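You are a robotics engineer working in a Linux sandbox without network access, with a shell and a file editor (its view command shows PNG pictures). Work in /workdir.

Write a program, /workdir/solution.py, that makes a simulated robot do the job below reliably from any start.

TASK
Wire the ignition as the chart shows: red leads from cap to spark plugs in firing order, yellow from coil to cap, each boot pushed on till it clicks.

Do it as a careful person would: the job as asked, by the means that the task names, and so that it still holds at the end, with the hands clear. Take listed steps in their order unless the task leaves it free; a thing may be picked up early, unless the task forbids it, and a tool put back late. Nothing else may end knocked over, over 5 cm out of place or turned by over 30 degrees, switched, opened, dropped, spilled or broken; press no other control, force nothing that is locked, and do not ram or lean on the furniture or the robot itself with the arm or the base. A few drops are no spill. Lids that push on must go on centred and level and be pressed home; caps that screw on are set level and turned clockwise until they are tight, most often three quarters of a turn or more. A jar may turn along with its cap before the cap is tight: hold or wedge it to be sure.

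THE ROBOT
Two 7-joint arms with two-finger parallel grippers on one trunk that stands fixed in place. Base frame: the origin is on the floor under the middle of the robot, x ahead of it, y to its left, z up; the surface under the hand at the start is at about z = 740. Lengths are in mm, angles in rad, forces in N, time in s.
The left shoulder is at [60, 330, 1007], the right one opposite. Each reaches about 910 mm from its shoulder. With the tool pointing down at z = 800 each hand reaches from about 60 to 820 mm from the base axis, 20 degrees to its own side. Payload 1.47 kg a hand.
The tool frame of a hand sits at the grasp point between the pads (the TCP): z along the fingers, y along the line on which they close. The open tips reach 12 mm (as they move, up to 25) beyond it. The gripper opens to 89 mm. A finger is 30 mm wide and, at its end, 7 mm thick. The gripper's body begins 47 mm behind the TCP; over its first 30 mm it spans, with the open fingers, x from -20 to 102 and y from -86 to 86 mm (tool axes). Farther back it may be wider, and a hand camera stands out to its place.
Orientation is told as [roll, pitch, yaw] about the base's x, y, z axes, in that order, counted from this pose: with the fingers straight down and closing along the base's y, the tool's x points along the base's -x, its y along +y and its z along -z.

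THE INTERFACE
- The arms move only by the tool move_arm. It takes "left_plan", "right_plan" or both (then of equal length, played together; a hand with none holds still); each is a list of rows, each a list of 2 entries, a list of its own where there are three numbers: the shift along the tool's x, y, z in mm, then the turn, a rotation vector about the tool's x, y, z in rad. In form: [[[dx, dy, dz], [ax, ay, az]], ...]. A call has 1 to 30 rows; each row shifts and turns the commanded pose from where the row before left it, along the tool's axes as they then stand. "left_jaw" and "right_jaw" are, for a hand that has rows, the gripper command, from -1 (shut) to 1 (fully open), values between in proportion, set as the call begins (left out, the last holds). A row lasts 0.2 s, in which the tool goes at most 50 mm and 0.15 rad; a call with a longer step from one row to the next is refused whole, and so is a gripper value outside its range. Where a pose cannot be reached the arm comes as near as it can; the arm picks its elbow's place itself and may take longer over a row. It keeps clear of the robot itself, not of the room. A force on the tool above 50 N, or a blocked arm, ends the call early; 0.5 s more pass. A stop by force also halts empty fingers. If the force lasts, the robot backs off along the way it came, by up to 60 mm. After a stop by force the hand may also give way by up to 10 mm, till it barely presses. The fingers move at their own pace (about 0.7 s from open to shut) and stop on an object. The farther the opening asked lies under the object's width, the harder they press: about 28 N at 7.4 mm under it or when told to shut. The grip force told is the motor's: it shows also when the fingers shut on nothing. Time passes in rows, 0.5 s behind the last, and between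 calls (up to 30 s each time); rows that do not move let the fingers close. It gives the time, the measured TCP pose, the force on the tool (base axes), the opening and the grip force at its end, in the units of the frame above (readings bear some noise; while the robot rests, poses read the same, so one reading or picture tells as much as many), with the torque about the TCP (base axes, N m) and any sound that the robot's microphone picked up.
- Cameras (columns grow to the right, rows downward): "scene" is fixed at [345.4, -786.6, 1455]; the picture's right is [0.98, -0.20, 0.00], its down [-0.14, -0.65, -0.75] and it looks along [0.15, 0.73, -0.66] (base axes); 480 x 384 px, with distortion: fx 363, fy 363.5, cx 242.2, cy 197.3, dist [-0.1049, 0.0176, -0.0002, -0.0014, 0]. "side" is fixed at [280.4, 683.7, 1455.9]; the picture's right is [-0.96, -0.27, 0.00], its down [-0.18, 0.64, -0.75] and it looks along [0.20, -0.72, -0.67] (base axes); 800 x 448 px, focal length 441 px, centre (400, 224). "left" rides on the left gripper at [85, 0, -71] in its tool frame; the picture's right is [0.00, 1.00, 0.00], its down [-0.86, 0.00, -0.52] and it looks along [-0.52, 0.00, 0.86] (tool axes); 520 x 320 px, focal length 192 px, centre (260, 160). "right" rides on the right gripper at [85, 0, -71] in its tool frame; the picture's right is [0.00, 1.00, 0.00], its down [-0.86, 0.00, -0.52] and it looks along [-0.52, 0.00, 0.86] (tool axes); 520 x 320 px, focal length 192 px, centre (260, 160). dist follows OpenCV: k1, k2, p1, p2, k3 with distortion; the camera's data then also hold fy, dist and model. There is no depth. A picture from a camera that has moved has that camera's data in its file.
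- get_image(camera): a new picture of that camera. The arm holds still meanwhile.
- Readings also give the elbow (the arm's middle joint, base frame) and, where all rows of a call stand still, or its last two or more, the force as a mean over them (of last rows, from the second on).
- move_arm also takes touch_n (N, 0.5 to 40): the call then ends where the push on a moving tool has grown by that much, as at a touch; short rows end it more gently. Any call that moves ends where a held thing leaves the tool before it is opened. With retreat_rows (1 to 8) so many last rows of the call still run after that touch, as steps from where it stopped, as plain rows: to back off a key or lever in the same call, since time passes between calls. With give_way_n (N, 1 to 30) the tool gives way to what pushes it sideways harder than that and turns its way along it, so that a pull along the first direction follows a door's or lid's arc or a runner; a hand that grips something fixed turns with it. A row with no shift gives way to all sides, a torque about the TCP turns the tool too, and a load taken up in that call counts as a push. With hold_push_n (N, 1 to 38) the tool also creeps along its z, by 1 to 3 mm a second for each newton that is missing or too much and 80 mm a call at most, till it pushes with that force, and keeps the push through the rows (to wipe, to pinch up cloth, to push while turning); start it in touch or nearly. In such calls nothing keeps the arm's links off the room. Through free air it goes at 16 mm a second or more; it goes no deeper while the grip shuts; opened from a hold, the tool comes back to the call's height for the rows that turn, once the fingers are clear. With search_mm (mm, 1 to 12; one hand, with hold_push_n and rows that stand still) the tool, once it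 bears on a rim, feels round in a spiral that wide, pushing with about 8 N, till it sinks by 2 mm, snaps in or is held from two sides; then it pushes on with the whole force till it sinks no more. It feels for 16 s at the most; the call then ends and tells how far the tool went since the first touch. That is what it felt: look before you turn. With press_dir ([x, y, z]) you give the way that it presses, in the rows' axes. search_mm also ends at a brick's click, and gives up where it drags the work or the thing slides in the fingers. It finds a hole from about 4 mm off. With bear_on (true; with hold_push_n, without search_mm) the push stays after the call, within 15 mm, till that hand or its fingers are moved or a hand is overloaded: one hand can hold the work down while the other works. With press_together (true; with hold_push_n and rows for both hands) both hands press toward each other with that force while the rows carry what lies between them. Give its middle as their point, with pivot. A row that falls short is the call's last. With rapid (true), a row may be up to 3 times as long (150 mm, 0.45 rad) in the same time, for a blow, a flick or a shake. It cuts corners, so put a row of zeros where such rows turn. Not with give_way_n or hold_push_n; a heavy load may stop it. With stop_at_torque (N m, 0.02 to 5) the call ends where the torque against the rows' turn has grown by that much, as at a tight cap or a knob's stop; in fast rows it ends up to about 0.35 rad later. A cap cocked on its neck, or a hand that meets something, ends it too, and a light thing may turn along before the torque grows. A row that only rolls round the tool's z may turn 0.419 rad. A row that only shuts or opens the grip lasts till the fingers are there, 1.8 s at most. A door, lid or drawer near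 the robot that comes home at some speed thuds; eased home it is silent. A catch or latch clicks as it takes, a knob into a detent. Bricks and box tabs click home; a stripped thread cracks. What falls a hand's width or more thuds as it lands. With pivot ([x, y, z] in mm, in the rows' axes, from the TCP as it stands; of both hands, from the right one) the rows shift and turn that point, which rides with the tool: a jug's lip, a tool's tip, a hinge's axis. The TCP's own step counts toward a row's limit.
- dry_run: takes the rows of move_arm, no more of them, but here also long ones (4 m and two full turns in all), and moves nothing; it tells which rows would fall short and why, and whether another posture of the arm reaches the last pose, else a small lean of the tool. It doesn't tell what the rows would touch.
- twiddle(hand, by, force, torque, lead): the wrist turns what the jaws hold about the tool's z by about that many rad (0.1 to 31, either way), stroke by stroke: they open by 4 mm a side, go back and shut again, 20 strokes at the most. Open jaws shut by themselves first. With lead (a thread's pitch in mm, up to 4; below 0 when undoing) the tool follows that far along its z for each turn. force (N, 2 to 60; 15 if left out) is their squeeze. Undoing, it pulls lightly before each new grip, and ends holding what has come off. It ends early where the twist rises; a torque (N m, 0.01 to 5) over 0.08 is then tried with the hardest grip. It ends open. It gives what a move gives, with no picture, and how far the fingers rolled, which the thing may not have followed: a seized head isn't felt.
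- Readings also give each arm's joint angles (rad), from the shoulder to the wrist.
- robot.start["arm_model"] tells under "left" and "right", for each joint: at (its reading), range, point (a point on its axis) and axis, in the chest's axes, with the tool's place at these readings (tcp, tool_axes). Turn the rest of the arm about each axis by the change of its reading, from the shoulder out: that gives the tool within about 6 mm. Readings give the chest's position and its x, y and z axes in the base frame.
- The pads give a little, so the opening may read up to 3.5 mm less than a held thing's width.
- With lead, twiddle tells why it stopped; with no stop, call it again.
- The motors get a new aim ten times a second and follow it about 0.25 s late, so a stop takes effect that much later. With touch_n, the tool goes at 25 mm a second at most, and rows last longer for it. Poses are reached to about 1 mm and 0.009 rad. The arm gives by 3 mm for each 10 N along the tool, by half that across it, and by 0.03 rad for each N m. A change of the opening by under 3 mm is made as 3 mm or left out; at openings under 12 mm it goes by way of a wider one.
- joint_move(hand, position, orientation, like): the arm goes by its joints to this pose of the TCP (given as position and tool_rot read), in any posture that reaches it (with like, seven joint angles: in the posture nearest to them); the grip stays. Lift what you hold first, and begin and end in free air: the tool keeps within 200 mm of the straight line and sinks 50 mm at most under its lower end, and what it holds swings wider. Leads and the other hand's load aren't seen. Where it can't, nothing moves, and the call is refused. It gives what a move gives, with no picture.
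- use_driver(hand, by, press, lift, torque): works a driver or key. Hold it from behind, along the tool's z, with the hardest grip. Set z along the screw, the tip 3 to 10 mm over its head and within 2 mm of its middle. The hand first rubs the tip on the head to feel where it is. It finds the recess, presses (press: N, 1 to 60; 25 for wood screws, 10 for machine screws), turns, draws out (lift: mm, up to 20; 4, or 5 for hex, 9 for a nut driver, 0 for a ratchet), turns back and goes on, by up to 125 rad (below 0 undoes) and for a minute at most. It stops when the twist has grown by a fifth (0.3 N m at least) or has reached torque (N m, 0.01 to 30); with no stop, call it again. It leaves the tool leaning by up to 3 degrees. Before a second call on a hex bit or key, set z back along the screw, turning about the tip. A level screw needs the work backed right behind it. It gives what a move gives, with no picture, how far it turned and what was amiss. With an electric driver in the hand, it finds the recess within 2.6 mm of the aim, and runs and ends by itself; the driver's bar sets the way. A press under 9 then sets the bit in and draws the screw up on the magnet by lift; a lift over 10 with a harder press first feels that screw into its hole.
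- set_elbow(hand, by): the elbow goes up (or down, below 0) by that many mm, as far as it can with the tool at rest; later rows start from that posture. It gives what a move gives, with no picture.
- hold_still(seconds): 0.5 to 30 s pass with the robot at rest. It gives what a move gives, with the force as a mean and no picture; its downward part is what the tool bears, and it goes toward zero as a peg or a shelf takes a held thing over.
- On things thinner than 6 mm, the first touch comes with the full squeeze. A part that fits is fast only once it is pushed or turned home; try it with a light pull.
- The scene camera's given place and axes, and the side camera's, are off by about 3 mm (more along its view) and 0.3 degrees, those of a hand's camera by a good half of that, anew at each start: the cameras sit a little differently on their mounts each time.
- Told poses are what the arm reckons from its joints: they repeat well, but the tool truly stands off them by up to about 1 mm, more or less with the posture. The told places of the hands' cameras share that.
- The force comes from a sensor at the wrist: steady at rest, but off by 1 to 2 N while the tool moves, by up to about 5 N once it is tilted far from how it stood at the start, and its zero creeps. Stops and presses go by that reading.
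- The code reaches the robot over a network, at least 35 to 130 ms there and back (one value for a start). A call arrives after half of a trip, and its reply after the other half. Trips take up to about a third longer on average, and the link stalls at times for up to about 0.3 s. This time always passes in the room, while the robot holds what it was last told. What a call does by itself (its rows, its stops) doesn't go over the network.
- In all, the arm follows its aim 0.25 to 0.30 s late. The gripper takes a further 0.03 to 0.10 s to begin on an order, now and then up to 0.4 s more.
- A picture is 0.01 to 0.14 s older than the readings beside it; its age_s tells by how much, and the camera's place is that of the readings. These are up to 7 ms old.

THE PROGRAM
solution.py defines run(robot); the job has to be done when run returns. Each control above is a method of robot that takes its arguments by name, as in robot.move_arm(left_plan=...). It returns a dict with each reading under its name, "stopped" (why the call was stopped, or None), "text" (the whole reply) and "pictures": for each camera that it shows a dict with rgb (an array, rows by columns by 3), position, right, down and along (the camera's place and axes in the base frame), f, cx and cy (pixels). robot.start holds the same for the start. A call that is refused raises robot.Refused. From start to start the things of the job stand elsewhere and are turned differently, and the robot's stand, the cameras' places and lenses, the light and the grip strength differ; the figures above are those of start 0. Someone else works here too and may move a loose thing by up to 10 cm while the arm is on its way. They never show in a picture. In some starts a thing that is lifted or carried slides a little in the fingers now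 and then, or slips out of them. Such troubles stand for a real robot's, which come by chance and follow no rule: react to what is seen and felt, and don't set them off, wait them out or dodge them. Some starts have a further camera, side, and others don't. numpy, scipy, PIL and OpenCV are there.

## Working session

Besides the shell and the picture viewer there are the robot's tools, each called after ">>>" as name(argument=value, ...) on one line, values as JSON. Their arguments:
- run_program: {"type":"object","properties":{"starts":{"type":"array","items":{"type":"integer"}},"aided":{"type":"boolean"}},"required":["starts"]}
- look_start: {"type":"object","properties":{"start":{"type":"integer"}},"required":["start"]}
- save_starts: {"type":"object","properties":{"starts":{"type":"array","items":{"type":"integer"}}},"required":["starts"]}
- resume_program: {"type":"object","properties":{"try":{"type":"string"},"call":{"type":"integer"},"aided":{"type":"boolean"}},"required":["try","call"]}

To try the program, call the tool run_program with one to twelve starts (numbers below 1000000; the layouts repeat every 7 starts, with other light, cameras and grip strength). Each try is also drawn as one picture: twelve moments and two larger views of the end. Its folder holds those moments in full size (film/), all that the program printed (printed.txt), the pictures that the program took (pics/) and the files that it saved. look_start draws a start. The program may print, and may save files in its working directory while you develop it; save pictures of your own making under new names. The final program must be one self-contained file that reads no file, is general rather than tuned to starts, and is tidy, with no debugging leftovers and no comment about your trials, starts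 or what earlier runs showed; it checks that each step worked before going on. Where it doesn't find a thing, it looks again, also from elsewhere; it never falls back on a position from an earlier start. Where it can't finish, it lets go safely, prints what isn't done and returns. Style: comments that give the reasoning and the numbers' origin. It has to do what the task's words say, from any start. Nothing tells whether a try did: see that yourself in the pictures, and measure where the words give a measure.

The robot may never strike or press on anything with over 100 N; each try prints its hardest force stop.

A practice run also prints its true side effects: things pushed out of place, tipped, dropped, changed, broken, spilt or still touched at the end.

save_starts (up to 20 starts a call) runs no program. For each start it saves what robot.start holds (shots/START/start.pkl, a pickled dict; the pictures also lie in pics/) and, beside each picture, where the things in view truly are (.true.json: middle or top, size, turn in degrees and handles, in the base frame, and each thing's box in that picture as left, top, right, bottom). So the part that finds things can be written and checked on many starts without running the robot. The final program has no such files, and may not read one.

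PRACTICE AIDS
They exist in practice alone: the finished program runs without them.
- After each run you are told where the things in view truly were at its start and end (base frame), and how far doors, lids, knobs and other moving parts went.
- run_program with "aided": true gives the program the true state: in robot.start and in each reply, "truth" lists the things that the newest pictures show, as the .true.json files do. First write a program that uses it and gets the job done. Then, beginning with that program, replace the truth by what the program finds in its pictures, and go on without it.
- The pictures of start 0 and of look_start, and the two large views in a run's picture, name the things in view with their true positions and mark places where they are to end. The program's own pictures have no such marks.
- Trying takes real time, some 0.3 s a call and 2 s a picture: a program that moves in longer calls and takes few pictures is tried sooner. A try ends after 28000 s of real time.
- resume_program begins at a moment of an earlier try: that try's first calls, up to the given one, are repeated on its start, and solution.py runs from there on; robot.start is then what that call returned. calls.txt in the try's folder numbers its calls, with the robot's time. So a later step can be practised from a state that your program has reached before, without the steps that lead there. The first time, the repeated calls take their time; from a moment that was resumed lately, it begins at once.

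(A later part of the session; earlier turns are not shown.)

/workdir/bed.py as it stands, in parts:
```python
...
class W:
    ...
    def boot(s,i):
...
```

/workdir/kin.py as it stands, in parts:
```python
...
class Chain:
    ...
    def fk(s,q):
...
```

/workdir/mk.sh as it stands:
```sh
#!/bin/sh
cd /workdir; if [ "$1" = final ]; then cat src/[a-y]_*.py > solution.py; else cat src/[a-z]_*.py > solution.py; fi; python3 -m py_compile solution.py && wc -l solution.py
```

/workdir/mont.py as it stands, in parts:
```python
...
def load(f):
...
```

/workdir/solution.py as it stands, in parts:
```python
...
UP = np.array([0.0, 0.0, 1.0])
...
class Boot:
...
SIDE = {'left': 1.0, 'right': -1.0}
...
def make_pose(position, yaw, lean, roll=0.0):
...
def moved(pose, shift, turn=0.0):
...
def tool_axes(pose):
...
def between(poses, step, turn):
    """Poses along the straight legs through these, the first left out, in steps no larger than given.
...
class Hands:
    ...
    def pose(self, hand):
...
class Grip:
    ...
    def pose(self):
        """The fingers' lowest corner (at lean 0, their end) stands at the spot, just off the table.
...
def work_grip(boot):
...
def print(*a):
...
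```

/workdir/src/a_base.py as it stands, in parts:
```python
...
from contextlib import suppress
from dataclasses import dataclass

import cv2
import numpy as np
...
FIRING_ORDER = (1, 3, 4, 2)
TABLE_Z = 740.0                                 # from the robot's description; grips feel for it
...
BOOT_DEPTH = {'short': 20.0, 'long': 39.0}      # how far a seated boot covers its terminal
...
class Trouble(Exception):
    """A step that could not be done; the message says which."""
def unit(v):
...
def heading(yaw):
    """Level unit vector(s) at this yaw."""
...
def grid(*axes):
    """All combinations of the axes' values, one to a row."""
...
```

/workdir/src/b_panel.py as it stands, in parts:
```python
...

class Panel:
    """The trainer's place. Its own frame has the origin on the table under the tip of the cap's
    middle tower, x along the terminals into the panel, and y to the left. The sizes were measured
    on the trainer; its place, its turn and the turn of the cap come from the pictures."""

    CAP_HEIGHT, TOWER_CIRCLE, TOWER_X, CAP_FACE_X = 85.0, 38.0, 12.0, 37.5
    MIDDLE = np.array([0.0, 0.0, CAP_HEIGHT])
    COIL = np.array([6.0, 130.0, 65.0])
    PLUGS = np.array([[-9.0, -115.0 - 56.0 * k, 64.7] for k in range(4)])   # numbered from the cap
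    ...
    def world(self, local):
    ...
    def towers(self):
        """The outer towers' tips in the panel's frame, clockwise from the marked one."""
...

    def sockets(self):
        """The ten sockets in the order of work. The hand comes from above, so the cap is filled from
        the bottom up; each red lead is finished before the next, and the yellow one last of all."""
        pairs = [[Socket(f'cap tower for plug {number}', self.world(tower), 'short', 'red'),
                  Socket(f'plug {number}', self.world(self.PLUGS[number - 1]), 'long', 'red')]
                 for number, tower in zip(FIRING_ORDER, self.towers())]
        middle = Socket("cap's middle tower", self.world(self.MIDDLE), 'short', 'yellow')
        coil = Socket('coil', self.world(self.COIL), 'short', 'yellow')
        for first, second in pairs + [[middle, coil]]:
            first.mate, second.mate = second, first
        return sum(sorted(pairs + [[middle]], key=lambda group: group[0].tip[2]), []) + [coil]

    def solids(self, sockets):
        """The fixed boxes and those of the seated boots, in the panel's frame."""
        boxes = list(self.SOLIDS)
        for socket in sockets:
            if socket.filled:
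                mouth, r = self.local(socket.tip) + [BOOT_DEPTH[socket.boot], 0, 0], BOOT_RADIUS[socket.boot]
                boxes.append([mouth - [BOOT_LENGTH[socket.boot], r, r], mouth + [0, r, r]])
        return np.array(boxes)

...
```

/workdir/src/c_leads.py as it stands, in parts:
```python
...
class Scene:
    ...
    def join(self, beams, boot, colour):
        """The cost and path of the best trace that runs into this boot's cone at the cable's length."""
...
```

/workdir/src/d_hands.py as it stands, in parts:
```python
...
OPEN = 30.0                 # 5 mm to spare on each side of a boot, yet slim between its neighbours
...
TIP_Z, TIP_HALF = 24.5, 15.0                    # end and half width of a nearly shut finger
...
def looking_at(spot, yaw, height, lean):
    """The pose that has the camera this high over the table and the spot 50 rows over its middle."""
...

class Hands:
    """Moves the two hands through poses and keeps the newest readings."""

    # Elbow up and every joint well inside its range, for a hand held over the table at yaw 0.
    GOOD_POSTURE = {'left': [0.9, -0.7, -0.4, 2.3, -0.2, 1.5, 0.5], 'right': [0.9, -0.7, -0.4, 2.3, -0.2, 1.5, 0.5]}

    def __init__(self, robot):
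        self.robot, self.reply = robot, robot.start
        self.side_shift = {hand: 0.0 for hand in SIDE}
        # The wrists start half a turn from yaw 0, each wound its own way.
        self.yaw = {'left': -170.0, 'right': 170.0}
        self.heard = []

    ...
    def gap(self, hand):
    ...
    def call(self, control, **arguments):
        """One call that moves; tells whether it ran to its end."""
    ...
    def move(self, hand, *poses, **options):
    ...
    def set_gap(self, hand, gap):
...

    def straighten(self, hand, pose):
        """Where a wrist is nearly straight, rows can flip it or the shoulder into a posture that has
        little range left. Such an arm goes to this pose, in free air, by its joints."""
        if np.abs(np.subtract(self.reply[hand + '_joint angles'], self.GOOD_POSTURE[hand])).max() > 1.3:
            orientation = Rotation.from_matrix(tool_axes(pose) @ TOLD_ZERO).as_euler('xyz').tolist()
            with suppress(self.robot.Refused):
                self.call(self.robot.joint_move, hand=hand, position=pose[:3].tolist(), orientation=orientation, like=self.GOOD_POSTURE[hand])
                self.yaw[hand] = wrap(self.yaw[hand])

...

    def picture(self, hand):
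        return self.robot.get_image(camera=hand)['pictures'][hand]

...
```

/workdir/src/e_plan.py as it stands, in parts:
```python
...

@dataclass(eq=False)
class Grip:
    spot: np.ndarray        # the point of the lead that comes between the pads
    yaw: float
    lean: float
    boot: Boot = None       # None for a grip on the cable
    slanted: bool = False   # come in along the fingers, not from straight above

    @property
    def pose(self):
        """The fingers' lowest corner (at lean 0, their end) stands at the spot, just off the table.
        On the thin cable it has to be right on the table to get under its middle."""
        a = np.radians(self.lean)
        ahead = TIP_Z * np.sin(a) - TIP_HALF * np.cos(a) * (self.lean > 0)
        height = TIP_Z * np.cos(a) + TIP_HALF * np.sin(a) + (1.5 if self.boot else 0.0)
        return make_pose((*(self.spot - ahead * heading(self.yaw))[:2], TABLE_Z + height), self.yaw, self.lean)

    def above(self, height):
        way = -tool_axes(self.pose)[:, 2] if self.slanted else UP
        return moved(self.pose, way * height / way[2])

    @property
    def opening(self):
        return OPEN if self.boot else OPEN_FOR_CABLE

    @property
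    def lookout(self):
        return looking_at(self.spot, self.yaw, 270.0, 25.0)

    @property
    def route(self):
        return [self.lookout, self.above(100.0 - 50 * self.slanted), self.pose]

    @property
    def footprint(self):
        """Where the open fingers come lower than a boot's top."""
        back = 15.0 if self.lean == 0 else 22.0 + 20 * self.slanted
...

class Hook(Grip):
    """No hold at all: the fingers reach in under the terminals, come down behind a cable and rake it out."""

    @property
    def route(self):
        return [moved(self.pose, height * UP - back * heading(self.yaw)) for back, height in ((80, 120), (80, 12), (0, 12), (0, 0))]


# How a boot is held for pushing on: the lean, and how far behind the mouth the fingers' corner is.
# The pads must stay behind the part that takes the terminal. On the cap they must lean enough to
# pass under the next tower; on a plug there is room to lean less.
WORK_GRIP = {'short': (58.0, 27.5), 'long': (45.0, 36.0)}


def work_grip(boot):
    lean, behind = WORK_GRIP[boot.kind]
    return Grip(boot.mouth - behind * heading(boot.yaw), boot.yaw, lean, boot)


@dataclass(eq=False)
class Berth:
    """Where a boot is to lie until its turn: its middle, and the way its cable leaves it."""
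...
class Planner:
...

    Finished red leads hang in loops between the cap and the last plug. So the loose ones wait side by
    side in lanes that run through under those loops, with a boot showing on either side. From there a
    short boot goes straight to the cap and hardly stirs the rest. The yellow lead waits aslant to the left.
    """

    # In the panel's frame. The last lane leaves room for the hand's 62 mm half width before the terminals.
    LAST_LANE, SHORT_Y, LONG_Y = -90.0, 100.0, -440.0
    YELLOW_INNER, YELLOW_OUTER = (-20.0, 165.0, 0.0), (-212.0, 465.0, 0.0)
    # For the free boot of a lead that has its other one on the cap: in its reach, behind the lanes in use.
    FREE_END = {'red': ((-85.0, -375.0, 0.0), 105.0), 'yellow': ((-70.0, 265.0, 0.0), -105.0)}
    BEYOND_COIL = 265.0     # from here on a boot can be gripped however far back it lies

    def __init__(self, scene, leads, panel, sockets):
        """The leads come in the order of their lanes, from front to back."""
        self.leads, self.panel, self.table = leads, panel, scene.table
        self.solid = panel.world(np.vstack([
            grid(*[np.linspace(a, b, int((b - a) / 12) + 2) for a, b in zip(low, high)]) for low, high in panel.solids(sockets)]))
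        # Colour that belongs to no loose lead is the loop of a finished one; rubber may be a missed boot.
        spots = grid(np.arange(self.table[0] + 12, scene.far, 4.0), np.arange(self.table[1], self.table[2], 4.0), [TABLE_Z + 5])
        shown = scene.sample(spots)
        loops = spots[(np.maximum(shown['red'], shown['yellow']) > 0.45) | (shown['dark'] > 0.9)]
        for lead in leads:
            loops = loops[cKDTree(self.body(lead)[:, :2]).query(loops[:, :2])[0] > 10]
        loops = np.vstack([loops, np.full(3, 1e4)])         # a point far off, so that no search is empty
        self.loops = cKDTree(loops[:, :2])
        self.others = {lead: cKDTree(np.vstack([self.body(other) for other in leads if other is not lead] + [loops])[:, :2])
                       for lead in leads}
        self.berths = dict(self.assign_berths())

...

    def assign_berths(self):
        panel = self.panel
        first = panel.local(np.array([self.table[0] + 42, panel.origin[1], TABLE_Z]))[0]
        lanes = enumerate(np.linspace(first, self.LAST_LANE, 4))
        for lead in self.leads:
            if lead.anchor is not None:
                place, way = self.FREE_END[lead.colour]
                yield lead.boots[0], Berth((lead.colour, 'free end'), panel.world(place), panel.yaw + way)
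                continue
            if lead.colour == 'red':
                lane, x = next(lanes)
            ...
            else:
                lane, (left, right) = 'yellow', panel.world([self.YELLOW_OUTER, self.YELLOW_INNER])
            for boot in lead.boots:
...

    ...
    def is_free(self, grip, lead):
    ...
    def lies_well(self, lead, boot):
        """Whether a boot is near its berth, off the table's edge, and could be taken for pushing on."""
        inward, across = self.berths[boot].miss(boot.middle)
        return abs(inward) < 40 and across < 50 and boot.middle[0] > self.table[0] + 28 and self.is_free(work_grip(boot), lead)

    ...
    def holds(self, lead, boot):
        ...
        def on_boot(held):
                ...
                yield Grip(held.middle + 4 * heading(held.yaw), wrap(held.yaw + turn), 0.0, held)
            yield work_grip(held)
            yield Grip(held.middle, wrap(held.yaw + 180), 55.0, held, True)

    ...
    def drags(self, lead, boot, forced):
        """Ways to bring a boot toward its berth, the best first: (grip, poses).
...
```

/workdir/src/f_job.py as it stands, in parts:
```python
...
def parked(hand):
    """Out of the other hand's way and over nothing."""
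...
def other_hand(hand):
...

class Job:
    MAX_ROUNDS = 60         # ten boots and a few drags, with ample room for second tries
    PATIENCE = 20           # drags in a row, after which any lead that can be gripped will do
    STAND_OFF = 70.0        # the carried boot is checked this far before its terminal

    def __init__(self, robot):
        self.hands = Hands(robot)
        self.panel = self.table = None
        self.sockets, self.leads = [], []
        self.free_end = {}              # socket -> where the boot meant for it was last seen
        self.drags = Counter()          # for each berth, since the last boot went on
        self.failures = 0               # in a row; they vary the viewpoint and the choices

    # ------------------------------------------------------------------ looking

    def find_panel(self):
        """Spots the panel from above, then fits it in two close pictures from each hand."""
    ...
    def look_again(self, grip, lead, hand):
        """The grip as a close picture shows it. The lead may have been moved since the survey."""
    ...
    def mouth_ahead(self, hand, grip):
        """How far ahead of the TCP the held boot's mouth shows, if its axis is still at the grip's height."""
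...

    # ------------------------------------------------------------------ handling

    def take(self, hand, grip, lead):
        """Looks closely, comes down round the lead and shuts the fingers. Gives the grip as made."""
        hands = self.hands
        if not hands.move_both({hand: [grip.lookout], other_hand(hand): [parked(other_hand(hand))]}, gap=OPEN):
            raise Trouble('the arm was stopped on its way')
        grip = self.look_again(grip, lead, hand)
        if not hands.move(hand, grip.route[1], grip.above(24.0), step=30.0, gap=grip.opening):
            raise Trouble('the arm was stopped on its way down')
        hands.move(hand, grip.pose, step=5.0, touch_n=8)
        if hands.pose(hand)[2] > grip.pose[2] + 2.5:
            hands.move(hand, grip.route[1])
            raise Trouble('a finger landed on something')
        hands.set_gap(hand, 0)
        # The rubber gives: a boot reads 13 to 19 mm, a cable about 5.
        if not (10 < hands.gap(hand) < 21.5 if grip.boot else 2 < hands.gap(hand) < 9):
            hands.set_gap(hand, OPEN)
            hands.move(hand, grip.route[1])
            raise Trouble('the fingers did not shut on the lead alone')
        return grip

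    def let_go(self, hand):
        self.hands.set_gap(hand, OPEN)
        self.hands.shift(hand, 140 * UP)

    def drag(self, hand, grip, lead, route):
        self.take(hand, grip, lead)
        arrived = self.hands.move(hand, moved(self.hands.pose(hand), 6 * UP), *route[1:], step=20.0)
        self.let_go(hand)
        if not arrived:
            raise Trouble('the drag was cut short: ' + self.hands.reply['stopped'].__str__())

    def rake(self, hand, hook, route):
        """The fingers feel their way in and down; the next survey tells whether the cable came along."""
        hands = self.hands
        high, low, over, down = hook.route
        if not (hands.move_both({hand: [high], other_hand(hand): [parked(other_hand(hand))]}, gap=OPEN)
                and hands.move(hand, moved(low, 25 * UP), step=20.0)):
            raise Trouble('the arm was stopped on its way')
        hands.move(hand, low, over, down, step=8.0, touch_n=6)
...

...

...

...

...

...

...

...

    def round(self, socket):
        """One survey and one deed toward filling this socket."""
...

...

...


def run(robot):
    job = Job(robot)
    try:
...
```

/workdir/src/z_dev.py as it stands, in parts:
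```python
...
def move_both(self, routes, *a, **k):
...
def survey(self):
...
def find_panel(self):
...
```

```bash
cd /workdir && cat dev.py | head -20; cat > t9.py <<'E'
from dev import *
from kin import Chain
import pickle
np.set_printoptions(precision=2,suppress=True,linewidth=170)
M=pickle.load(open('shots/0/start.pkl','rb'))['arm_model'];C={h:Chain(M[h]) for h in SIDE}
def step(c,q,p,W=np.ones(7),k0=0.,rest=None,it=4):
    R=tool_axes(p)
    for k in range(it):
        x,Q,P,A=c.fk(q);e=np.r_[(p[:3]-x)/1000,Rotation.from_matrix(R@Q.T).as_rotvec()]
        J=np.vstack([np.cross(A,x-P).T/1000,A.T]);Ji=(W[:,None]*J.T)@np.linalg.inv((J*W)@J.T+1e-5*np.eye(6))
        dq=Ji@e
        if k0 and k==0: dq+=k0*(np.eye(7)-Ji@J)@(rest-q)
        q=np.clip(q+dq,c.lim[:,0],c.lim[:,1])
    return q
def follow(h,q,route,start,stp=25.,**k):
    out=[]
    for i,p in enumerate(route):
        for r in between([start,p],45. if i==0 else stp,7.5): q=step(C[h],q,r,**k)
        out.append(q);start=p
    return np.array(out)
def G(k, x, y, yaw): return work_grip(Boot(k, np.array([x, y, 749.]), yaw, .5, {}))
def plug(g,y,z,up=45): return [moved(p,up*UP) for p in g.route + [make_pose((*g.pose[:2], 870), g.yaw * .85, g.lean), make_pose((460, y, 870), 0, g.lean), make_pose((460, y, z - up + 17), 0, g.lean), make_pose((510, y, z - up + 17), 0, g.lean)]]
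home = {h: make_pose((355, 170 * s, 1090), 0, 22) for h, s in SIDE.items()}
if __name__=='__main__':
  print(follow('left',np.array([0.55, -0.76, 0.06, 2.44, -0.19, 1.15, 0.65]),plug(G('short',332,125,90),40,860),home['left']))
  print(follow('right',np.array([0.81, -0.76, -0.12, 2.43, -0.35, 1.2, 0.8]),plug(G('short',378,125,90),-10,839),home['right']))
  print(follow('right',np.array([0.82, -0.77, -0.12, 2.43, -0.36, 1.19, 0.8]),plug(G('long',472,-415,-65),-258,803),home['right']))
E
cat src/[a-y]_*.py > solution.py; python3 t9.py
```

```text
import glob,pickle,json,sys,time,os
exec(''.join(open(f).read() for f in sorted(glob.glob('/workdir/src/[a-y]_*.py'))))
from mont import mont
np.set_printoptions(precision=1,suppress=True,linewidth=160)
def pk(k,n): return pickle.load(open(f'/workdir/runs/008_start{k}/{n}.pkl','rb'))
def png(f):
    p=json.load(open(f[:-4]+'.json'));p['rgb']=cv2.imread(f)[...,::-1].copy();return p
def show(view,s=3,crop=None):
    im=np.clip(view.rgb[...,::-1]*150,0,255).astype('u1');return cv2.resize(im,None,fx=s,fy=s,interpolation=cv2.INTER_CUBIC)
def dots(im,view,P,s=3,col=(0,255,0),r=2):
    u,v=view.project(np.asarray(P).reshape(-1,3))
    for a,b in zip(u,v): cv2.circle(im,(int(round((a+.5)*s-.5)),int(round((b+.5)*s-.5))),r,col,-1)
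def setup(k):
    sh={h:camera_side_shift([pk(k,'p0_'+h),pk(k,'p1_'+h)]) for h in('left','right')}
    return sh
def draw(scene,leads,s=1.0):
    xs,ys=np.arange(680,270,-1/s),np.arange(600,-680,-1/s)
    P=grid(xs,ys,[TABLE_Z+6]).reshape(len(xs),len(ys),3);ims=[];w=[]
    for v in scene.views:
        ims.append(v.at(v.rgb,P));w.append((v.sees(P)*(0.02+(v.at(v.maps,P)[...,3]>.5))/np.linalg.norm(P-v.position,axis=-1)**12)[...,None])
[[ 0.19  0.11  0.81  1.97 -0.31  1.48  2.67]
 [ 0.39  0.46  0.73  1.89 -0.63  1.92  2.91]
 [ 0.43  0.67  0.66  1.91 -0.71  1.77  3.04]
 [ 0.37  0.37  0.8   2.03 -0.73  1.83  2.79]
 [ 0.07 -0.06  0.74  2.49 -1.73  0.64  2.31]
 [ 0.08  0.08  0.75  2.48 -1.86  0.75  2.43]
 [ 0.05  0.2   0.7   2.37 -1.94  0.75  2.38]]
[[ 1.8  -0.25 -1.02  2.34  0.17  0.63 -0.93]
 [ 2.53 -0.86 -1.6   2.46  0.65 -0.11 -1.67]
 [ 2.67 -1.18 -1.83  2.43  0.51 -0.3  -1.85]
 [ 2.63 -0.97 -1.54  2.51  0.74 -0.51 -1.62]
 [ 3.05 -1.07 -1.81  2.18  1.05 -1.66 -0.89]
 [ 3.05 -1.18 -1.94  2.2   0.92 -1.66 -0.8 ]
 [ 3.05 -1.25 -1.9   2.06  0.84 -1.66 -0.97]]
[[ 0.34 -0.39 -0.12  2.52 -0.57  1.    1.68]
 [ 0.18 -0.21 -0.06  2.58 -1.12  0.86  2.06]
 [ 0.16  0.08 -0.07  2.57 -1.39  0.74  2.42]
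 [ 0.15 -0.28 -0.1   2.65 -1.24  0.72  1.98]
 [ 0.23 -0.36 -0.22  2.73 -1.91  0.08  1.88]
 [ 0.63 -0.05 -0.46  2.66 -2.66  0.29  2.78]
 [ 0.63  0.11 -0.47  2.47 -2.77  0.22  2.93]]
```

```bash
cd /workdir && cat > t10.py <<'E'
from t9 import *
import t9
def seeds(h):
    out=[]
    for a in np.arange(-1.6,1.7,.4):
        q=np.array([0.53,-0.76,0.07,2.43,-0.18,1.15,0.64])+a*np.array([1,0,-.7,0,-.66,0,.6])
        out.append(step(C[h],q,home[h],it=12))
    return out
S={h:seeds(h) for h in SIDE}
for q in S['right']: print(q,C['right'].fk(q)[2][3].round())
def score(h,q,route):
    start=home[h];m=9;s6=9;el=[];err=0
    for r in between([start]+route,25.,7.5):
        q=step(C[h],q,r,it=2);lim=C[h].lim;m=min(m,np.minimum(q-lim[:,0],lim[:,1]-q).min());s6=min(s6,q[5]);x,_,P,_=C[h].fk(q);el.append(P[3]*[1,SIDE[h],1]);err=max(err,np.linalg.norm(x-r[:3]))
    el=np.array(el);return '%4.2f/%4.1f/%3d/%4d'%(m*(err<5),s6,el[:,1].min(),el[:,2].min())
def row(n,h,route): print('%-14s'%n,h[0],' '.join(score(h,q,route) for q in S[h]))
for h in SIDE:
    for x,yaw,y,z in((470,90,11,789),(378,90,-10,839),(332,90,40,860),(332,105,40,860)): row('S %d %d'%(x,yaw),h,plug(G('short',x,125,yaw),y,z,0))
for x,y0,yaw,y in((472,-415,-65,-258),(414,-360,-84,-146),(371,-385,-77,-202),(320,-386,-100,-90)): row('L %d %d'%(x,yaw),'right',plug(G('long',x,y0,yaw),y,803,0))
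g=Grip(np.array([345,90,749.]),-100,10,1);row('centre','right',g.route+[make_pose((400,-20,900),-60,10),make_pose((490,-10,930),0,10,23),make_pose((500,19,840),0,10,23),make_pose((540,19,840),0,10,23)])
g=Grip(np.array([400,440,749.]),80,10,1);row('coil','left',g.route+[make_pose((450,155,900),0,10),make_pose((450,155,820),0,10),make_pose((545,155,820),0,10)])
E
python3 t10.py
```

```text
[-0.52 -1.12  0.66  2.4   0.63  1.35 -0.08] [-138. -180. 1171.]
[-0.47 -1.09  0.65  2.4   0.59  1.32 -0.05] [-140. -192. 1179.]
[-0.2  -0.94  0.54  2.42  0.37  1.2   0.15] [-141. -261. 1216.]
[ 0.15 -0.82  0.34  2.44  0.1   1.14  0.4 ] [-121. -339. 1243.]
[ 0.53 -0.76  0.07  2.44 -0.18  1.15  0.64] [ -83. -410. 1255.]
[ 0.93 -0.77 -0.19  2.42 -0.43  1.23  0.87] [ -32. -471. 1253.]
[ 1.31 -0.85 -0.42  2.39 -0.64  1.36  1.07] [  31. -518. 1236.]
[ 1.6  -0.97 -0.55  2.37 -0.81  1.53  1.22] [  94. -546. 1209.]
[ 1.71 -1.03 -0.58  2.36 -0.87  1.6   1.28] [ 120. -552. 1196.]
S 470 90       l 0.31/-0.1/ 32/ 958 0.35/-0.4/ 32/ 968 0.57/-0.3/ 33/1023 0.65/-0.3/ 51/1088 0.27/ 0.8/176/1147 0.41/ 0.7/135/1155 0.34/ 0.5/ 97/1144 0.13/ 0.2/ 67/1117 0.67/-0.4/ 47/1067
S 378 90       l 0.27/ 0.2/ 42/ 946 0.31/-0.0/ 43/ 958 0.57/-0.2/ 39/1026 0.69/-0.2/ 53/1116 0.07/ 0.9/192/1178 0.23/ 0.7/152/1193 0.39/ 0.6/117/1190 0.54/ 0.4/ 88/1172 0.51/ 0.3/ 77/1160
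S 332 90       l 0.24/ 0.3/ 56/ 939 0.29/ 0.1/ 56/ 951 0.52/-0.3/ 51/1023 0.54/-0.3/ 59/1118 0.00/ 0.7/197/1187 0.14/ 0.7/158/1206 0.29/ 0.6/127/1206 0.45/ 0.5/102/1193 0.51/ 0.4/ 92/1184
S 332 105      l 0.30/ 0.2/ 39/ 957 0.00/-0.3/ 39/ 968 0.51/-0.3/ 37/1031 0.56/-0.3/ 52/1113 0.00/ 0.7/194/1178 0.09/ 0.7/157/1192 0.26/ 0.6/122/1189 0.39/ 0.5/ 93/1174 0.44/ 0.4/ 82/1164
S 470 90       r 0.05/-1.6/188/1074 0.00/-1.7/201/1080 0.00/-0.3/ 49/1096 0.00/-0.3/ 49/1096 0.00/-0.3/ 49/1096 0.00/-1.7/303/1044 0.00/-1.7/304/1030 0.30/ 0.3/399/ 945 0.17/ 0.4/400/ 912
S 378 90       r 0.00/-0.2/ 67/1140 0.00/-0.2/ 67/1140 0.00/-0.2/ 67/1140 0.00/-0.2/ 67/1140 0.00/-0.2/ 67/1140 0.00/-1.7/301/1083 0.00/-1.7/302/1096 0.28/ 0.2/423/ 956 0.17/ 0.4/419/ 923
S 332 90       r 0.00/-0.4/ 64/1131 0.00/-0.4/ 64/1131 0.00/-0.4/ 64/1132 0.00/-0.4/ 64/1133 0.00/-0.4/ 64/1134 0.00/-1.7/300/1086 0.00/-1.7/301/1087 0.22/ 0.3/368/ 958 0.15/ 0.4/364/ 922
S 332 105      r 0.00/-0.4/ 64/1130 0.00/-0.4/ 64/1130 0.00/-0.4/ 64/1131 0.00/-0.4/ 64/1133 0.00/-0.4/ 64/1133 0.00/-1.7/301/1080 0.00/-1.7/301/1032 0.22/ 0.4/367/ 934 0.10/ 0.5/361/ 899
L 472 -65      r 0.25/-1.0/ 42/1077 0.18/-0.9/ 51/1102 0.16/-0.7/ 89/1167 0.27/-1.0/ 79/1160 0.22/ 0.1/306/1255 0.13/ 0.2/303/1252 0.00/ 0.2/262/1235 0.14/ 0.0/186/1208 0.36/ 0.6/399/1194
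L 414 -84      r 0.42/ 0.3/ 37/ 999 0.41/-0.0/ 37/1019 0.31/-0.5/ 56/1124 0.34/-0.6/ 89/1181 0.34/ 0.3/298/1256 0.40/ 0.3/286/1255 0.44/ 0.3/254/1239 0.17/ 0.1/214/1214 0.44/ 0.7/190/1200
L 371 -77      r 0.26/ 0.4/ 49/1004 0.25/ 0.2/ 51/1027 0.17/-0.6/ 70/1138 0.16/-0.7/118/1214 0.23/ 0.1/257/1251 0.26/ 0.2/302/1251 0.26/ 0.2/276/1236 0.28/ 0.5/274/1210 0.29/ 0.7/250/1197
L 320 -100     r 0.33/ 0.5/ 50/ 982 0.33/ 0.3/ 48/1002 0.29/-0.3/ 59/1115 0.27/-0.3/108/1205 0.22/ 0.4/278/1252 0.27/ 0.4/276/1252 0.30/ 0.3/249/1237 0.35/ 0.2/213/1212 0.32/ 0.1/186/1200
centre         r 0.54/ 1.2/ 41/1030 0.58/ 1.1/ 43/1041 0.59/ 0.7/ 52/1095 0.51/ 0.5/ 63/1113 0.00/ 0.3/105/1128 0.16/ 0.3/ 96/1138 0.31/ 0.4/ 84/1137 0.41/ 0.5/ 74/1129 0.44/ 0.5/ 70/1124
coil           l 0.51/ 0.7/ 60/1111 0.49/ 0.6/ 68/1127 0.42/ 0.3/129/1190 0.42/ 0.4/221/1233 0.43/ 0.3/295/1251 0.44/ 0.3/254/1250 0.00/ 0.4/223/1234 0.53/ 0.9/469/1184 0.54/ 1.1/491/1150
```

```bash
cd /workdir && python3 - <<'E'
s=open('src/d_hands.py').read()
a=s.index('class Hands:')
arm='''class Arm:
    """Foresees how an arm follows a route. The robot takes each row with the least joint motion, so
    the posture at the outset decides whether a joint runs into its limit or the wrist flips over."""

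    # Postures for a hand over the table at yaw 0, with the elbow swung from far in to far out.
    POSTURES = [0.53, -0.76, 0.07, 2.43, -0.18, 1.15, 0.64] + np.outer(np.arange(-0.8, 1.7, 0.4), [1, 0, -0.7, 0, -0.66, 0, 0.6])

    def __init__(self, start, hand):
        model, chest, origin = start['arm_model'][hand], np.array(start['chest axes']), start['chest position']
        self.zero, self.limits = np.array(model['at']), np.transpose(model['range'])
        self.points, self.axes = model['point'] @ chest + origin, unit(model['axis'] @ chest)
        self.tcp, self.tool = model['tcp'] @ chest + origin, (model['tool_axes'] @ chest).T

    def toward(self, joints, pose):
        """One Newton step for each of these postures. Also gives how far each was off, and its elbow."""
        turn, shift, points, axes = np.eye(3)[None], np.zeros((len(joints), 3)), [], []
        for point, axis, angle in zip(self.points, self.axes, (joints - self.zero).T):
            points.append(turn @ point + shift)
            axes.append(np.broadcast_to(turn @ axis, shift.shape))
            turn = turn @ Rotation.from_rotvec(np.outer(angle, axis)).as_matrix()
            shift = points[-1] - turn @ point
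        tcp, points, axes = turn @ self.tcp + shift, np.stack(points, 1), np.stack(axes, 1)
        twist = Rotation.from_matrix(tool_axes(pose) @ np.swapaxes(turn @ self.tool, 1, 2)).as_rotvec()
        error = np.hstack([(pose[:3] - tcp) / 1000, twist])[..., None]
        rates = np.concatenate([np.cross(axes, tcp[:, None] - points) / 1000, axes], 2)
        change = rates @ np.linalg.solve(np.swapaxes(rates, 1, 2) @ rates + 1e-5 * np.eye(6), error)
        return np.clip(joints + change[..., 0], *self.limits), np.linalg.norm(error[:, :3, 0], axis=1) * 1000, points[:, 3]

    def postures(self, pose):
        joints = self.POSTURES
        for _ in range(8):
            joints = self.toward(joints, pose)[0]
        return joints

    def margins(self, joints, poses):
        """For each posture at the first pose, the least room (rad) that is left on the way through the
        others: to a limit, to a straight elbow or wrist, and for the elbow to the trunk and the table."""
        least = np.full(len(joints), 0.35)      # more room than this is no better
        for pose in between(poses, 40.0, 7.5):
            joints, miss, elbow = self.toward(self.toward(joints, pose)[0], pose)
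            least = np.min([least, *(joints - self.limits[0]).T, *(self.limits[1] - joints).T, joints[:, 3] - 0.6, joints[:, 5],
                            (np.hypot(*elbow.T[:2]) - 200) / 200, (elbow[:, 2] - TABLE_Z - 180) / 200, (20 - miss) / 20], axis=0)
            if least.max() <= 0:
                break
        return least


'''
s=s[:a]+arm+s[a:]
a=s.index("    # Elbow up and every joint"); b=s.index("    def __init__(self, robot):")
s=s[:a]+s[b:]
s=s.replace("        self.side_shift = {hand: 0.0 for hand in SIDE}\n","        self.arms = {hand: Arm(robot.start, hand) for hand in SIDE}\n        self.side_shift = {hand: 0.0 for hand in SIDE}\n")
a=s.index("    def straighten("); b=s.index("    def picture(")
s=s[:a]+'''    def posture_for(self, hand, route):
        """The joint angles, at the present pose, from which this route is best followed; None if it cannot be."""
        arm, pose = self.arms[hand], self.pose(hand)
        postures = np.vstack([self.reply[hand + '_joint angles'], arm.postures(pose)])
        margins = arm.margins(postures, [pose, *route])
        # A change of posture has to be worth its while.
        best = np.argmax(np.where(margins > 0.08, margins - 0.12 * np.abs(postures - postures[0]).max(1).clip(0, 1.2), -1))
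        return postures[best] if margins[best] > 0.08 else None

    def take_posture(self, hand, joints):
        """Swings the elbow round; the hand has to be high over the table."""
        if joints is not None and np.abs(joints - self.reply[hand + '_joint angles']).max() > 0.1:
            with suppress(self.robot.Refused):
                self.call(self.robot.joint_move, hand=hand, position=list(self.reply[hand + '_position']),
                          orientation=list(self.reply[hand + '_tool_rot']), like=joints.tolist())

'''+s[b:]
open('src/d_hands.py','w').write(s)

s=open('src/b_panel.py').read()
a=s.index("@dataclass(eq=False)\nclass Socket"); b=s.index("class Panel:")
s=s[:a]+'''@dataclass(eq=False)
class Socket:
    name: str
    tip: np.ndarray         # the terminal's free end
    boot: str               # the kind of boot that belongs on it
    colour: str
    hand: str               # the hand that does this best
    roll: float = 0.0       # how far to the right of straight above that hand has to come in
    stand_off: float = 70.0     # how far before the tip the boot comes down
    filled: bool = False
    mate: 'Socket' = None   # where the lead's other end belongs


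'''+s[b:]
a=s.index("    def sockets(self):"); b=s.index("    def solids(")
s=s[:a]+'''    def sockets(self):
        """The ten sockets in the order of work: the red leads one by one, then the yellow from the coil.

        The hand comes from above, so the outer towers are filled from the bottom up. To the middle one
        it then passes between the top two, close to the cap, where their cables still run straight."""
        pairs = [[Socket(f'cap tower for plug {number}', self.world(tower), 'short', 'red', 'left'),
                  Socket(f'plug {number}', self.world(self.PLUGS[number - 1]), 'long', 'red', 'right')]
                 for number, tower in zip(FIRING_ORDER, self.towers())]
        pairs.sort(key=lambda pair: pair[0].tip[2])
        pairs.append([Socket('coil', self.world(self.COIL), 'short', 'yellow', 'left', stand_off=30.0),
                      Socket("cap's middle tower", self.world(self.MIDDLE), 'short', 'yellow', 'right', 55 - (self.mark + 10) % 90, 10.0)])
        for first, second in pairs:
            first.mate, second.mate = second, first
        return sum(pairs, [])

'''+s[b:]
open('src/b_panel.py','w').write(s)

s=open('src/e_plan.py').read()
s=s.replace('''    slanted: bool = False   # come in along the fingers, not from straight above

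    @property
    def pose(self):
''','''    slanted: bool = False   # come in along the fingers, not from straight above

    @cached_property
    def pose(self):
''')
s=s.replace("looking_at(self.spot, self.yaw, 270.0, 25.0)","looking_at(self.spot, self.yaw, 270.0, np.clip(self.lean, 10.0, 25.0))")
a=s.index("    @property\n    def footprint"); b=s.index("class Hook(")
s=s[:a]+'''    @property
    def footprint(self):
        """Where the open fingers come within 15 mm of the table, low enough to land on a lead."""
        a, half = np.radians(self.lean), self.opening / 2 + 6
        back, front = (14 * np.tan(a), min(2 * TIP_HALF * np.cos(a), 14 / np.tan(a))) if self.lean else (TIP_HALF, TIP_HALF)
        places = grid(np.linspace(-back - 20 * self.slanted, front, 7), np.linspace(-half, half, 8))
        return self.spot + places[:, :1] * heading(self.yaw) + places[:, 1:] * heading(self.yaw + 90)

    @property
    def mouth(self):
        """The held boot's mouth in the tool's frame. The fingers centre it, and lift it by 0.7 mm as they shut."""
        ahead = (self.boot.mouth - self.pose[:3]) @ heading(self.yaw)
        return (ahead * heading(self.yaw) + (self.boot.middle[2] + 0.7 - self.pose[2]) * UP) @ tool_axes(self.pose)

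    def carrying(self, place, yaw, roll=0.0):
        """The pose that has the held boot level, with its mouth at this place."""
        pose = make_pose(place, yaw, self.lean, roll)
        return moved(pose, -tool_axes(pose) @ self.mouth)


'''+s[b:]
a=s.index("# How a boot is held for pushing on"); b=s.index("@dataclass(eq=False)\nclass Berth")
s=s[:a]+'''# How a boot is held for pushing on: the lean, and how far behind the mouth the fingers' corner is.
# The pads must stay behind the part that takes the terminal. On an outer tower they must lean enough
# to pass under the next one; on a plug there is room to lean less. With the yellow lead they stand
# nearly upright: the two hands then clear each other, and the knuckles the red cables.
WORK_GRIP = {('red', 'short'): (58.0, 27.5), ('red', 'long'): (45.0, 36.0), ('yellow', 'short'): (15.0, 54.0)}


def work_grip(lead, boot):
    lean, behind = WORK_GRIP[lead.colour, boot.kind]
    return Grip(boot.mouth - behind * heading(boot.yaw), boot.yaw, lean, boot)


'''+s[b:]
s=s.replace("work_grip(boot), lead)","work_grip(lead, boot), lead)").replace("yield work_grip(held)","yield Grip(held.middle - 5 * heading(held.yaw), held.yaw, 55.0, held)")
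s=s.replace('''    YELLOW_INNER, YELLOW_OUTER = (-20.0, 165.0, 0.0), (-212.0, 465.0, 0.0)
''','''    YELLOW_WAITING = (-212.0, 465.0, 0.0), (-20.0, 165.0, 0.0)
    YELLOW_READY = (-170.0, 430.0, 0.0), (-212.0, 60.0, 0.0)        # where the right hand reaches its near end
''')
s=s.replace("""{'red': ((-85.0, -375.0, 0.0), 105.0), 'yellow': ((-70.0, 265.0, 0.0), -105.0)}""","""(-110.0, -385.0, 0.0), 105.0""")
s=s.replace("place, way = self.FREE_END[lead.colour]","place, way = self.FREE_END")
s=s.replace("lane, (left, right) = 'yellow', panel.world([self.YELLOW_OUTER, self.YELLOW_INNER])","lane, (left, right) = 'yellow', panel.world(self.YELLOW_READY if reds_done else self.YELLOW_WAITING)")
s=s.replace("self.berths = dict(self.assign_berths())","self.berths = dict(self.assign_berths(all(socket.filled for socket in sockets if socket.colour == 'red')))")
s=s.replace("def assign_berths(self):","def assign_berths(self, reds_done):")
open('src/e_plan.py','w').write(s)
s=open('src/a_base.py').read()
s=s.replace("from dataclasses import dataclass\n","from dataclasses import dataclass\nfrom functools import cached_property\n")
open('src/a_base.py','w').write(s)
E
python3 - <<'E'
import pickle
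s=pickle.load(open('/workdir/shots/0/start.pkl','rb'))
print({k:(type(v).__name__ if k in('pictures','arm_model','text') else v) for k,v in s.items()})
print({k:type(v) for k,v in s['arm_model']['left'].items()}, s['arm_model'].keys())
E
```

```text
{'stopped': None, 'text': 'str', 'time_s': 0.0, 'left_position': [358.1, 158.2, 1152.5], 'left_tool_rot': [0.0, 0.0, 0.0], 'left_wrist_force': [0.0, 0.0, 0.0], 'left_wrist_torque': [0.0, 0.0, 0.0], 'left_finger_gap': 88.8, 'left_gripper_force': 0.0, 'left_joint angles': [1.075, -0.454, -0.391, 1.901, -0.168, 1.663, -2.436], 'left_elbow': [37.2, 414.0, 1292.2], 'right_position': [430.0, -171.7, 1067.1], 'right_tool_rot': [0.0, 0.0, 0.0], 'right_wrist_force': [0.0, 0.0, 0.0], 'right_wrist_torque': [0.0, 0.0, 0.0], 'right_finger_gap': 88.8, 'right_gripper_force': 0.1, 'right_joint angles': [1.449, -0.435, -0.846, 2.012, -0.323, 1.435, -2.445], 'right_elbow': [88.1, -425.8, 1287.2], 'chest position': [-0.1, -0.1, 1007.0], 'chest axes': [[1.0, 0.0004, 0.0], [-0.0004, 1.0, 0.0], [0.0, 0.0, 1.0]], 'pictures': 'dict', 'arm_model': 'dict'}
{'at': <class 'list'>, 'range': <class 'list'>, 'point': <class 'list'>, 'axis': <class 'list'>, 'slides': <class 'list'>, 'tcp': <class 'list'>, 'tool_axes': <class 'list'>} dict_keys(['left', 'right'])
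```

```bash
cd /workdir && python3 - <<'E'
s=open('src/f_job.py').read()
a=s.index("class Job:"); b=s.index("    # ------------------------------------------------------------------ looking")
s=s[:a]+'''class Job:
    MAX_ROUNDS = 80         # ten boots and a dozen drags, with ample room for second tries
    PATIENCE = 20           # drags in a row, after which any lead that can be gripped will do
    HIGH = TABLE_Z + 150    # a boot is carried at this height, over the loops of the finished leads

    def __init__(self, robot):
        self.hands = Hands(robot)
        self.panel = self.table = None
        self.sockets, self.leads = [], []
        self.free_end = {}              # socket -> where the boot meant for it was last seen
        self.carried = {}               # hand -> the grip by which it has lifted a boot
        self.deeds = []                 # the grips and goals tried since the last boot went on
        self.drags = Counter()          # and the drags, for each berth
        self.failures = 0               # in a row; they vary the viewpoint and the choices

'''+s[b:]
a=s.index("    # ------------------------------------------------------------------ handling")
s=s[:a]+'''    # ------------------------------------------------------------------ handling

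    def travel(self, routes, **options):
        if not self.hands.move_both(routes, **options):
            raise Trouble(self.hands.reply['stopped'] or 'an arm fell short of its goal')

    def take(self, hand, grip, lead):
        """Looks closely, comes down round the lead and shuts the fingers. Gives the grip as made."""
        hands = self.hands
        grip = self.look_again(grip, lead, hand)
        self.travel({hand: [grip.route[1], grip.above(24.0)]}, step=30.0, gap=grip.opening)
        hands.move(hand, grip.pose, step=5.0, touch_n=8)
        if hands.pose(hand)[2] > grip.pose[2] + 2.5:
            hands.move(hand, grip.route[1])
            raise Trouble('a finger landed on something')
        hands.set_gap(hand, 0)
        # The rubber gives: a boot reads 13 to 19 mm, a cable about 5.
        if not (10 < hands.gap(hand) < 21.5 if grip.boot else 2 < hands.gap(hand) < 9):
            hands.set_gap(hand, OPEN)
            hands.move(hand, grip.route[1])
            raise Trouble('the fingers did not shut on the lead alone')
        grip.pose = hands.pose(hand)
        return grip

    def let_go(self, hand):
        self.hands.set_gap(hand, OPEN)
        self.hands.shift(hand, 140 * UP)

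    def drag(self, hand, grip, lead, route):
        grip = self.take(hand, grip, lead)
        self.travel({hand: [moved(grip.pose, 6 * UP), *route[1:]]}, step=20.0)
        self.let_go(hand)

    def rake(self, hand, hook, route):
        """The fingers feel their way in and down; the next survey tells whether the cable came along."""
        hands = self.hands
        _, low, over, down = hook.route
        self.travel({hand: [moved(low, 25 * UP)]}, step=20.0)
        hands.move(hand, low, over, down, step=8.0, touch_n=6)
        height = max(hands.pose(hand)[2] - down[2], 0) + 0.8
        hands.move(hand, moved(route[-1], height * UP), step=8.0, touch_n=12)
        hands.move(hand, moved(route[-1], 20 * UP), moved(route[-1], 140 * UP), step=30.0)

    def at_socket(self, grip, socket, depth):
        """The pose that has the held boot this far on the terminal."""
        return grip.carrying(socket.tip + depth * self.panel.axes[0], self.panel.yaw, socket.roll)

    def carry_route(self, pose, grip, socket):
        """From this pose up, round to the socket's line, and down before it."""
        stand = self.at_socket(grip, socket, -socket.stand_off)
        way_up = np.cos(np.radians(socket.roll)) * UP - np.sin(np.radians(socket.roll)) * self.panel.axes[1]
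        over = moved(stand, way_up * max(self.HIGH - stand[2], 2.5 * socket.roll, 0) / way_up[2])
        lifted = pose + 0.15 * (over - pose)
        return [make_pose((*lifted[:2], over[2]), *lifted[3:]), over, stand]

    def waiting_route(self, grip):
        """For the yellow lead's second boot while the first goes on the coil: over the red loops, clear of
        the other hand, and turned so that the cable between the two makes an easy arc."""
        wait = grip.carrying(self.panel.world((-150, -100, 150)), self.panel.yaw - 60)
        return [make_pose((*grip.pose[:2], self.HIGH), grip.yaw, grip.lean), wait, wait]

    def plug(self, lead, tasks):
        """Takes a boot with each hand named, then brings them to their sockets one after the other.
        tasks gives the grip and the socket for each hand."""
        hands = self.hands
        for hand, (grip, socket) in tasks.items():
            self.travel({hand: [grip.lookout]})
            self.carried[hand] = self.take(hand, grip, lead)
        self.travel({hand: [moved(grip.pose, 30 * UP)] for hand, grip in self.carried.items()}, step=12.0)
        print('   ahead', [(round((g.boot.mouth - g.pose[:3]) @ heading(g.yaw), 1), self.mouth_ahead(h, g), hands.gap(h)) for h, g in self.carried.items()])
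        for hand, (_, socket) in tasks.items():
            grip = self.carried[hand]
            routes = {other: self.waiting_route(held) for other, held in self.carried.items()}
            routes[hand] = self.carry_route(hands.pose(hand), grip, socket)
            self.travel({other: route[:2] for other, route in routes.items()}, step=25.0)
            print('   later', self.mouth_ahead(hand, grip), hands.gap(hand))
            self.travel({hand: routes[hand][2:]}, step=12.0)
            self.push_on(hand, grip, socket)
            socket.filled = True
            self.free_end[socket.mate] = max((boot.middle for boot in lead.boots), key=lambda end: np.linalg.norm(end - grip.boot.middle))
            self.withdraw(hand)

    def push_on(self, hand, grip, socket):
        """Pushes the held boot on till it clicks. A first, light push tells the bore from the rim."""
        hands, inward, depth = self.hands, self.panel.axes[0], BOOT_DEPTH[socket.boot]
        for across, up in ((0, 0), (0, 3), (0, -3), (3, 0), (-3, 0), (0, 6), (0, -6)):
            aim = moved(self.at_socket(grip, socket, 0.0), across * self.panel.axes[1] + up * UP)
            self.travel({hand: [moved(aim, -10 * inward)]}, step=20.0)
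            sounds = len(hands.heard)
            hands.move(hand, moved(aim, (depth + 6) * inward), step=5.0, touch_n=8)
            sunk = (hands.pose(hand) - aim)[:3] @ inward
            print('   sunk', round(sunk, 1), (hands.pose(hand) - aim).round(1), hands.reply[hand + '_wrist_force'], hands.heard[sounds:])
            if sunk > depth / 2:
                for force in (16, 26):      # the catch takes about 14 N
                    if not any('snap' in sound for sound in hands.heard[sounds:]):
                        hands.shift(hand, 14 * inward, step=4.0, touch_n=force)
                        print('   push', (hands.pose(hand) - aim).round(1), hands.reply[hand + '_wrist_force'], hands.heard[sounds:])
                if any('snap' in sound for sound in hands.heard[sounds:]):
                    return
            hands.move(hand, moved(aim, -10 * inward), step=8.0)
        hands.move(hand, *self.carry_route(hands.pose(hand), grip, socket)[:0:-1], step=15.0)
        raise Trouble(f'the boot did not go on the {socket.name}')

    def withdraw(self, hand):
        """Leaves a seated boot: the fingers open by a little and go straight back between its neighbours."""
        hands = self.hands
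        del self.carried[hand]
        hands.set_gap(hand, 25.0)
        out = moved(hands.pose(hand), -45 * tool_axes(hands.pose(hand))[:, 2])
        hands.move(hand, out, moved(out, 70 * UP - 30 * self.panel.axes[0]), step=25.0)
        if self.carried:
            self.travel({hand: [parked(hand)]})

    def clear_hands(self):
        """Lays what is still carried back where it was taken, and brings the hands up."""
        hands = self.hands
        routes = {}
        for hand, grip in self.carried.items():
            if hands.gap(hand) > 8:
                now = hands.pose(hand)
                rise = np.clip(np.linalg.norm(now[:2] - grip.pose[:2]), 0, self.HIGH - grip.pose[2])
                routes[hand] = [moved(now, max(grip.pose[2] + rise - now[2], 0) * UP), moved(grip.pose, rise * UP), moved(grip.pose, 20 * UP)]
        if routes and hands.move_both(routes, step=25.0):
            for hand in routes:
                hands.move(hand, moved(self.carried[hand].pose, 2 * UP), step=6.0, touch_n=6)
        self.carried.clear()
        for hand in SIDE:
            if hands.pose(hand)[2] < TABLE_Z + 160:
                self.let_go(hand)

    # ------------------------------------------------------------------ choosing

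    def set_out(self, routes):
        """Readies the arms for these routes, sends the first hand on its way and parks an idle one.
        Declines what is out of reach, and what has twice been done before to no avail."""
        deed = np.hstack([[100 * SIDE[hand], *route[2], *route[-1]] for hand, route in routes.items()])
        if sum(len(old) == len(deed) and np.abs(old - deed).max() < 8 for old in self.deeds) >= 2:
            return False
        postures = {hand: self.hands.posture_for(hand, route) for hand, route in routes.items()}
        if any(joints is None for joints in postures.values()):
            return False
        self.deeds.append(deed)
        for hand in SIDE:
            self.hands.take_posture(hand, postures[hand] if hand in routes else self.hands.posture_for(hand, [parked(hand)]))
        self.travel({hand: routes.get(hand, [parked(hand)])[:1] for hand in SIDE}, gap=OPEN)
        return True

    def try_drag(self, planner, chores, forced=False):
        """Makes the first drag that can be made for one of these boots, if there is one."""
        for lead, boot in chores:
            for grip, route in planner.drags(lead, boot, forced):
                for hand in sorted(SIDE, key=lambda hand: -SIDE[hand] * (grip.spot[1] + route[-1][1])):
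                    if self.set_out({hand: grip.route + route}):
                        print('drag', 'F' * forced, hand, lead.colour, boot.kind, boot.middle[:2].round(), 'by', type(grip).__name__, grip.boot and grip.boot.kind, grip.spot[:2].round(), round(grip.yaw), grip.lean, route[-1].round())
                        self.drags[planner.berths[boot].name] += 1
                        if isinstance(grip, Hook):
                            self.rake(hand, grip, route)
                        else:
                            self.drag(hand, grip, lead, route)
                        return True
        return False

    def try_plug(self, planner, socket, lead):
        """Takes this lead to the socket, if it can be gripped. The yellow one is too short to stay on the
        table with one end seated: it would spring out over the edge. So each hand takes one of its boots."""
        if lead.colour == 'yellow' and lead.anchor is None:
            left, right = (work_grip(lead, boot) for boot in sorted(lead.boots, key=lambda boot: -boot.middle[1]))
            options = [{'left': (left, socket), 'right': (right, socket.mate)}]
        else:
            options = [{hand: (work_grip(lead, boot), socket)} for boot in lead.boots if boot.kind == socket.boot
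                       for hand in (socket.hand, other_hand(socket.hand))]
        for tasks in options:
            routes = {}
            for hand, (grip, goal) in tasks.items():
                route = grip.route + (self.waiting_route(grip) if routes else [])
                routes[hand] = route + self.carry_route(route[-1], grip, goal) + [self.at_socket(grip, goal, BOOT_DEPTH[goal.boot] + 10)]
            if all(planner.is_free(grip, lead) for grip, _ in tasks.values()) and self.set_out(routes):
                print('plug', [(hand, goal.name, grip.boot.middle.round(), round(grip.yaw)) for hand, (grip, goal) in tasks.items()])
                self.plug(lead, tasks)
                self.drags.clear()
                self.deeds.clear()
                return True
        return False

    def round(self, socket):
        """One survey and one deed toward filling this socket."""
        planner = self.survey()
        anchor = socket.mate if socket.mate.filled else None
        # The lead nearest the panel goes first: its loop then hangs behind those that still wait.
        choices = [lead for lead in planner.leads[::-1] if lead.anchor is anchor and lead.colour == socket.colour]
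        if not choices:
            raise Trouble(f'the lead for the {socket.name} is not to be seen')
        chores = planner.chores(self.drags)
        loose = [(lead, boot) for lead, boot in chores if lead.anchor is None]
        amiss = [(lead, boot) for lead, boot in loose if not planner.lies_well(lead, boot)]
        if anchor is None and amiss and sum(self.drags.values()) < self.PATIENCE:
            if self.try_drag(planner, loose) or self.try_drag(planner, amiss, forced=True):
                return
        if any(self.try_plug(planner, socket, lead) for lead in choices if anchor or len(lead.boots) == 2):
            return
        own = [(choices[0], boot) for boot in choices[0].boots]
        if not (self.try_drag(planner, own + loose) or self.failures and self.try_drag(planner, own, forced=True)):
            raise Trouble(f'the lead for the {socket.name} cannot be gripped')

    def work(self):
        self.find_panel()
        for _ in range(self.MAX_ROUNDS):
            socket = next((socket for socket in self.sockets if not socket.filled), None)
            if socket is None:
                return
            try:
                self.round(socket)
                self.failures = 0
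            except Trouble as trouble:
                print('Trying again:', trouble)
                self.failures += 1
                if self.failures > 5:
                    raise
                self.clear_hands()
        raise Trouble('too many tries')


'''+s[s.index("def run(robot):"):]
open('src/f_job.py','w').write(s)
s=open('src/z_dev.py').read()
s+='''_pf = Hands.posture_for
def posture_for(self, hand, route):
    t = time.process_time(); q = _pf(self, hand, route)
    if q is None: print('      no reach', hand, route[min(2, len(route) - 1)].round(), route[-1].round(), '%.2f' % (time.process_time() - t))
    return q
Hands.posture_for = posture_for
'''
open('src/z_dev.py','w').write(s)
E
./mk.sh
```

```text
1400 solution.py
```

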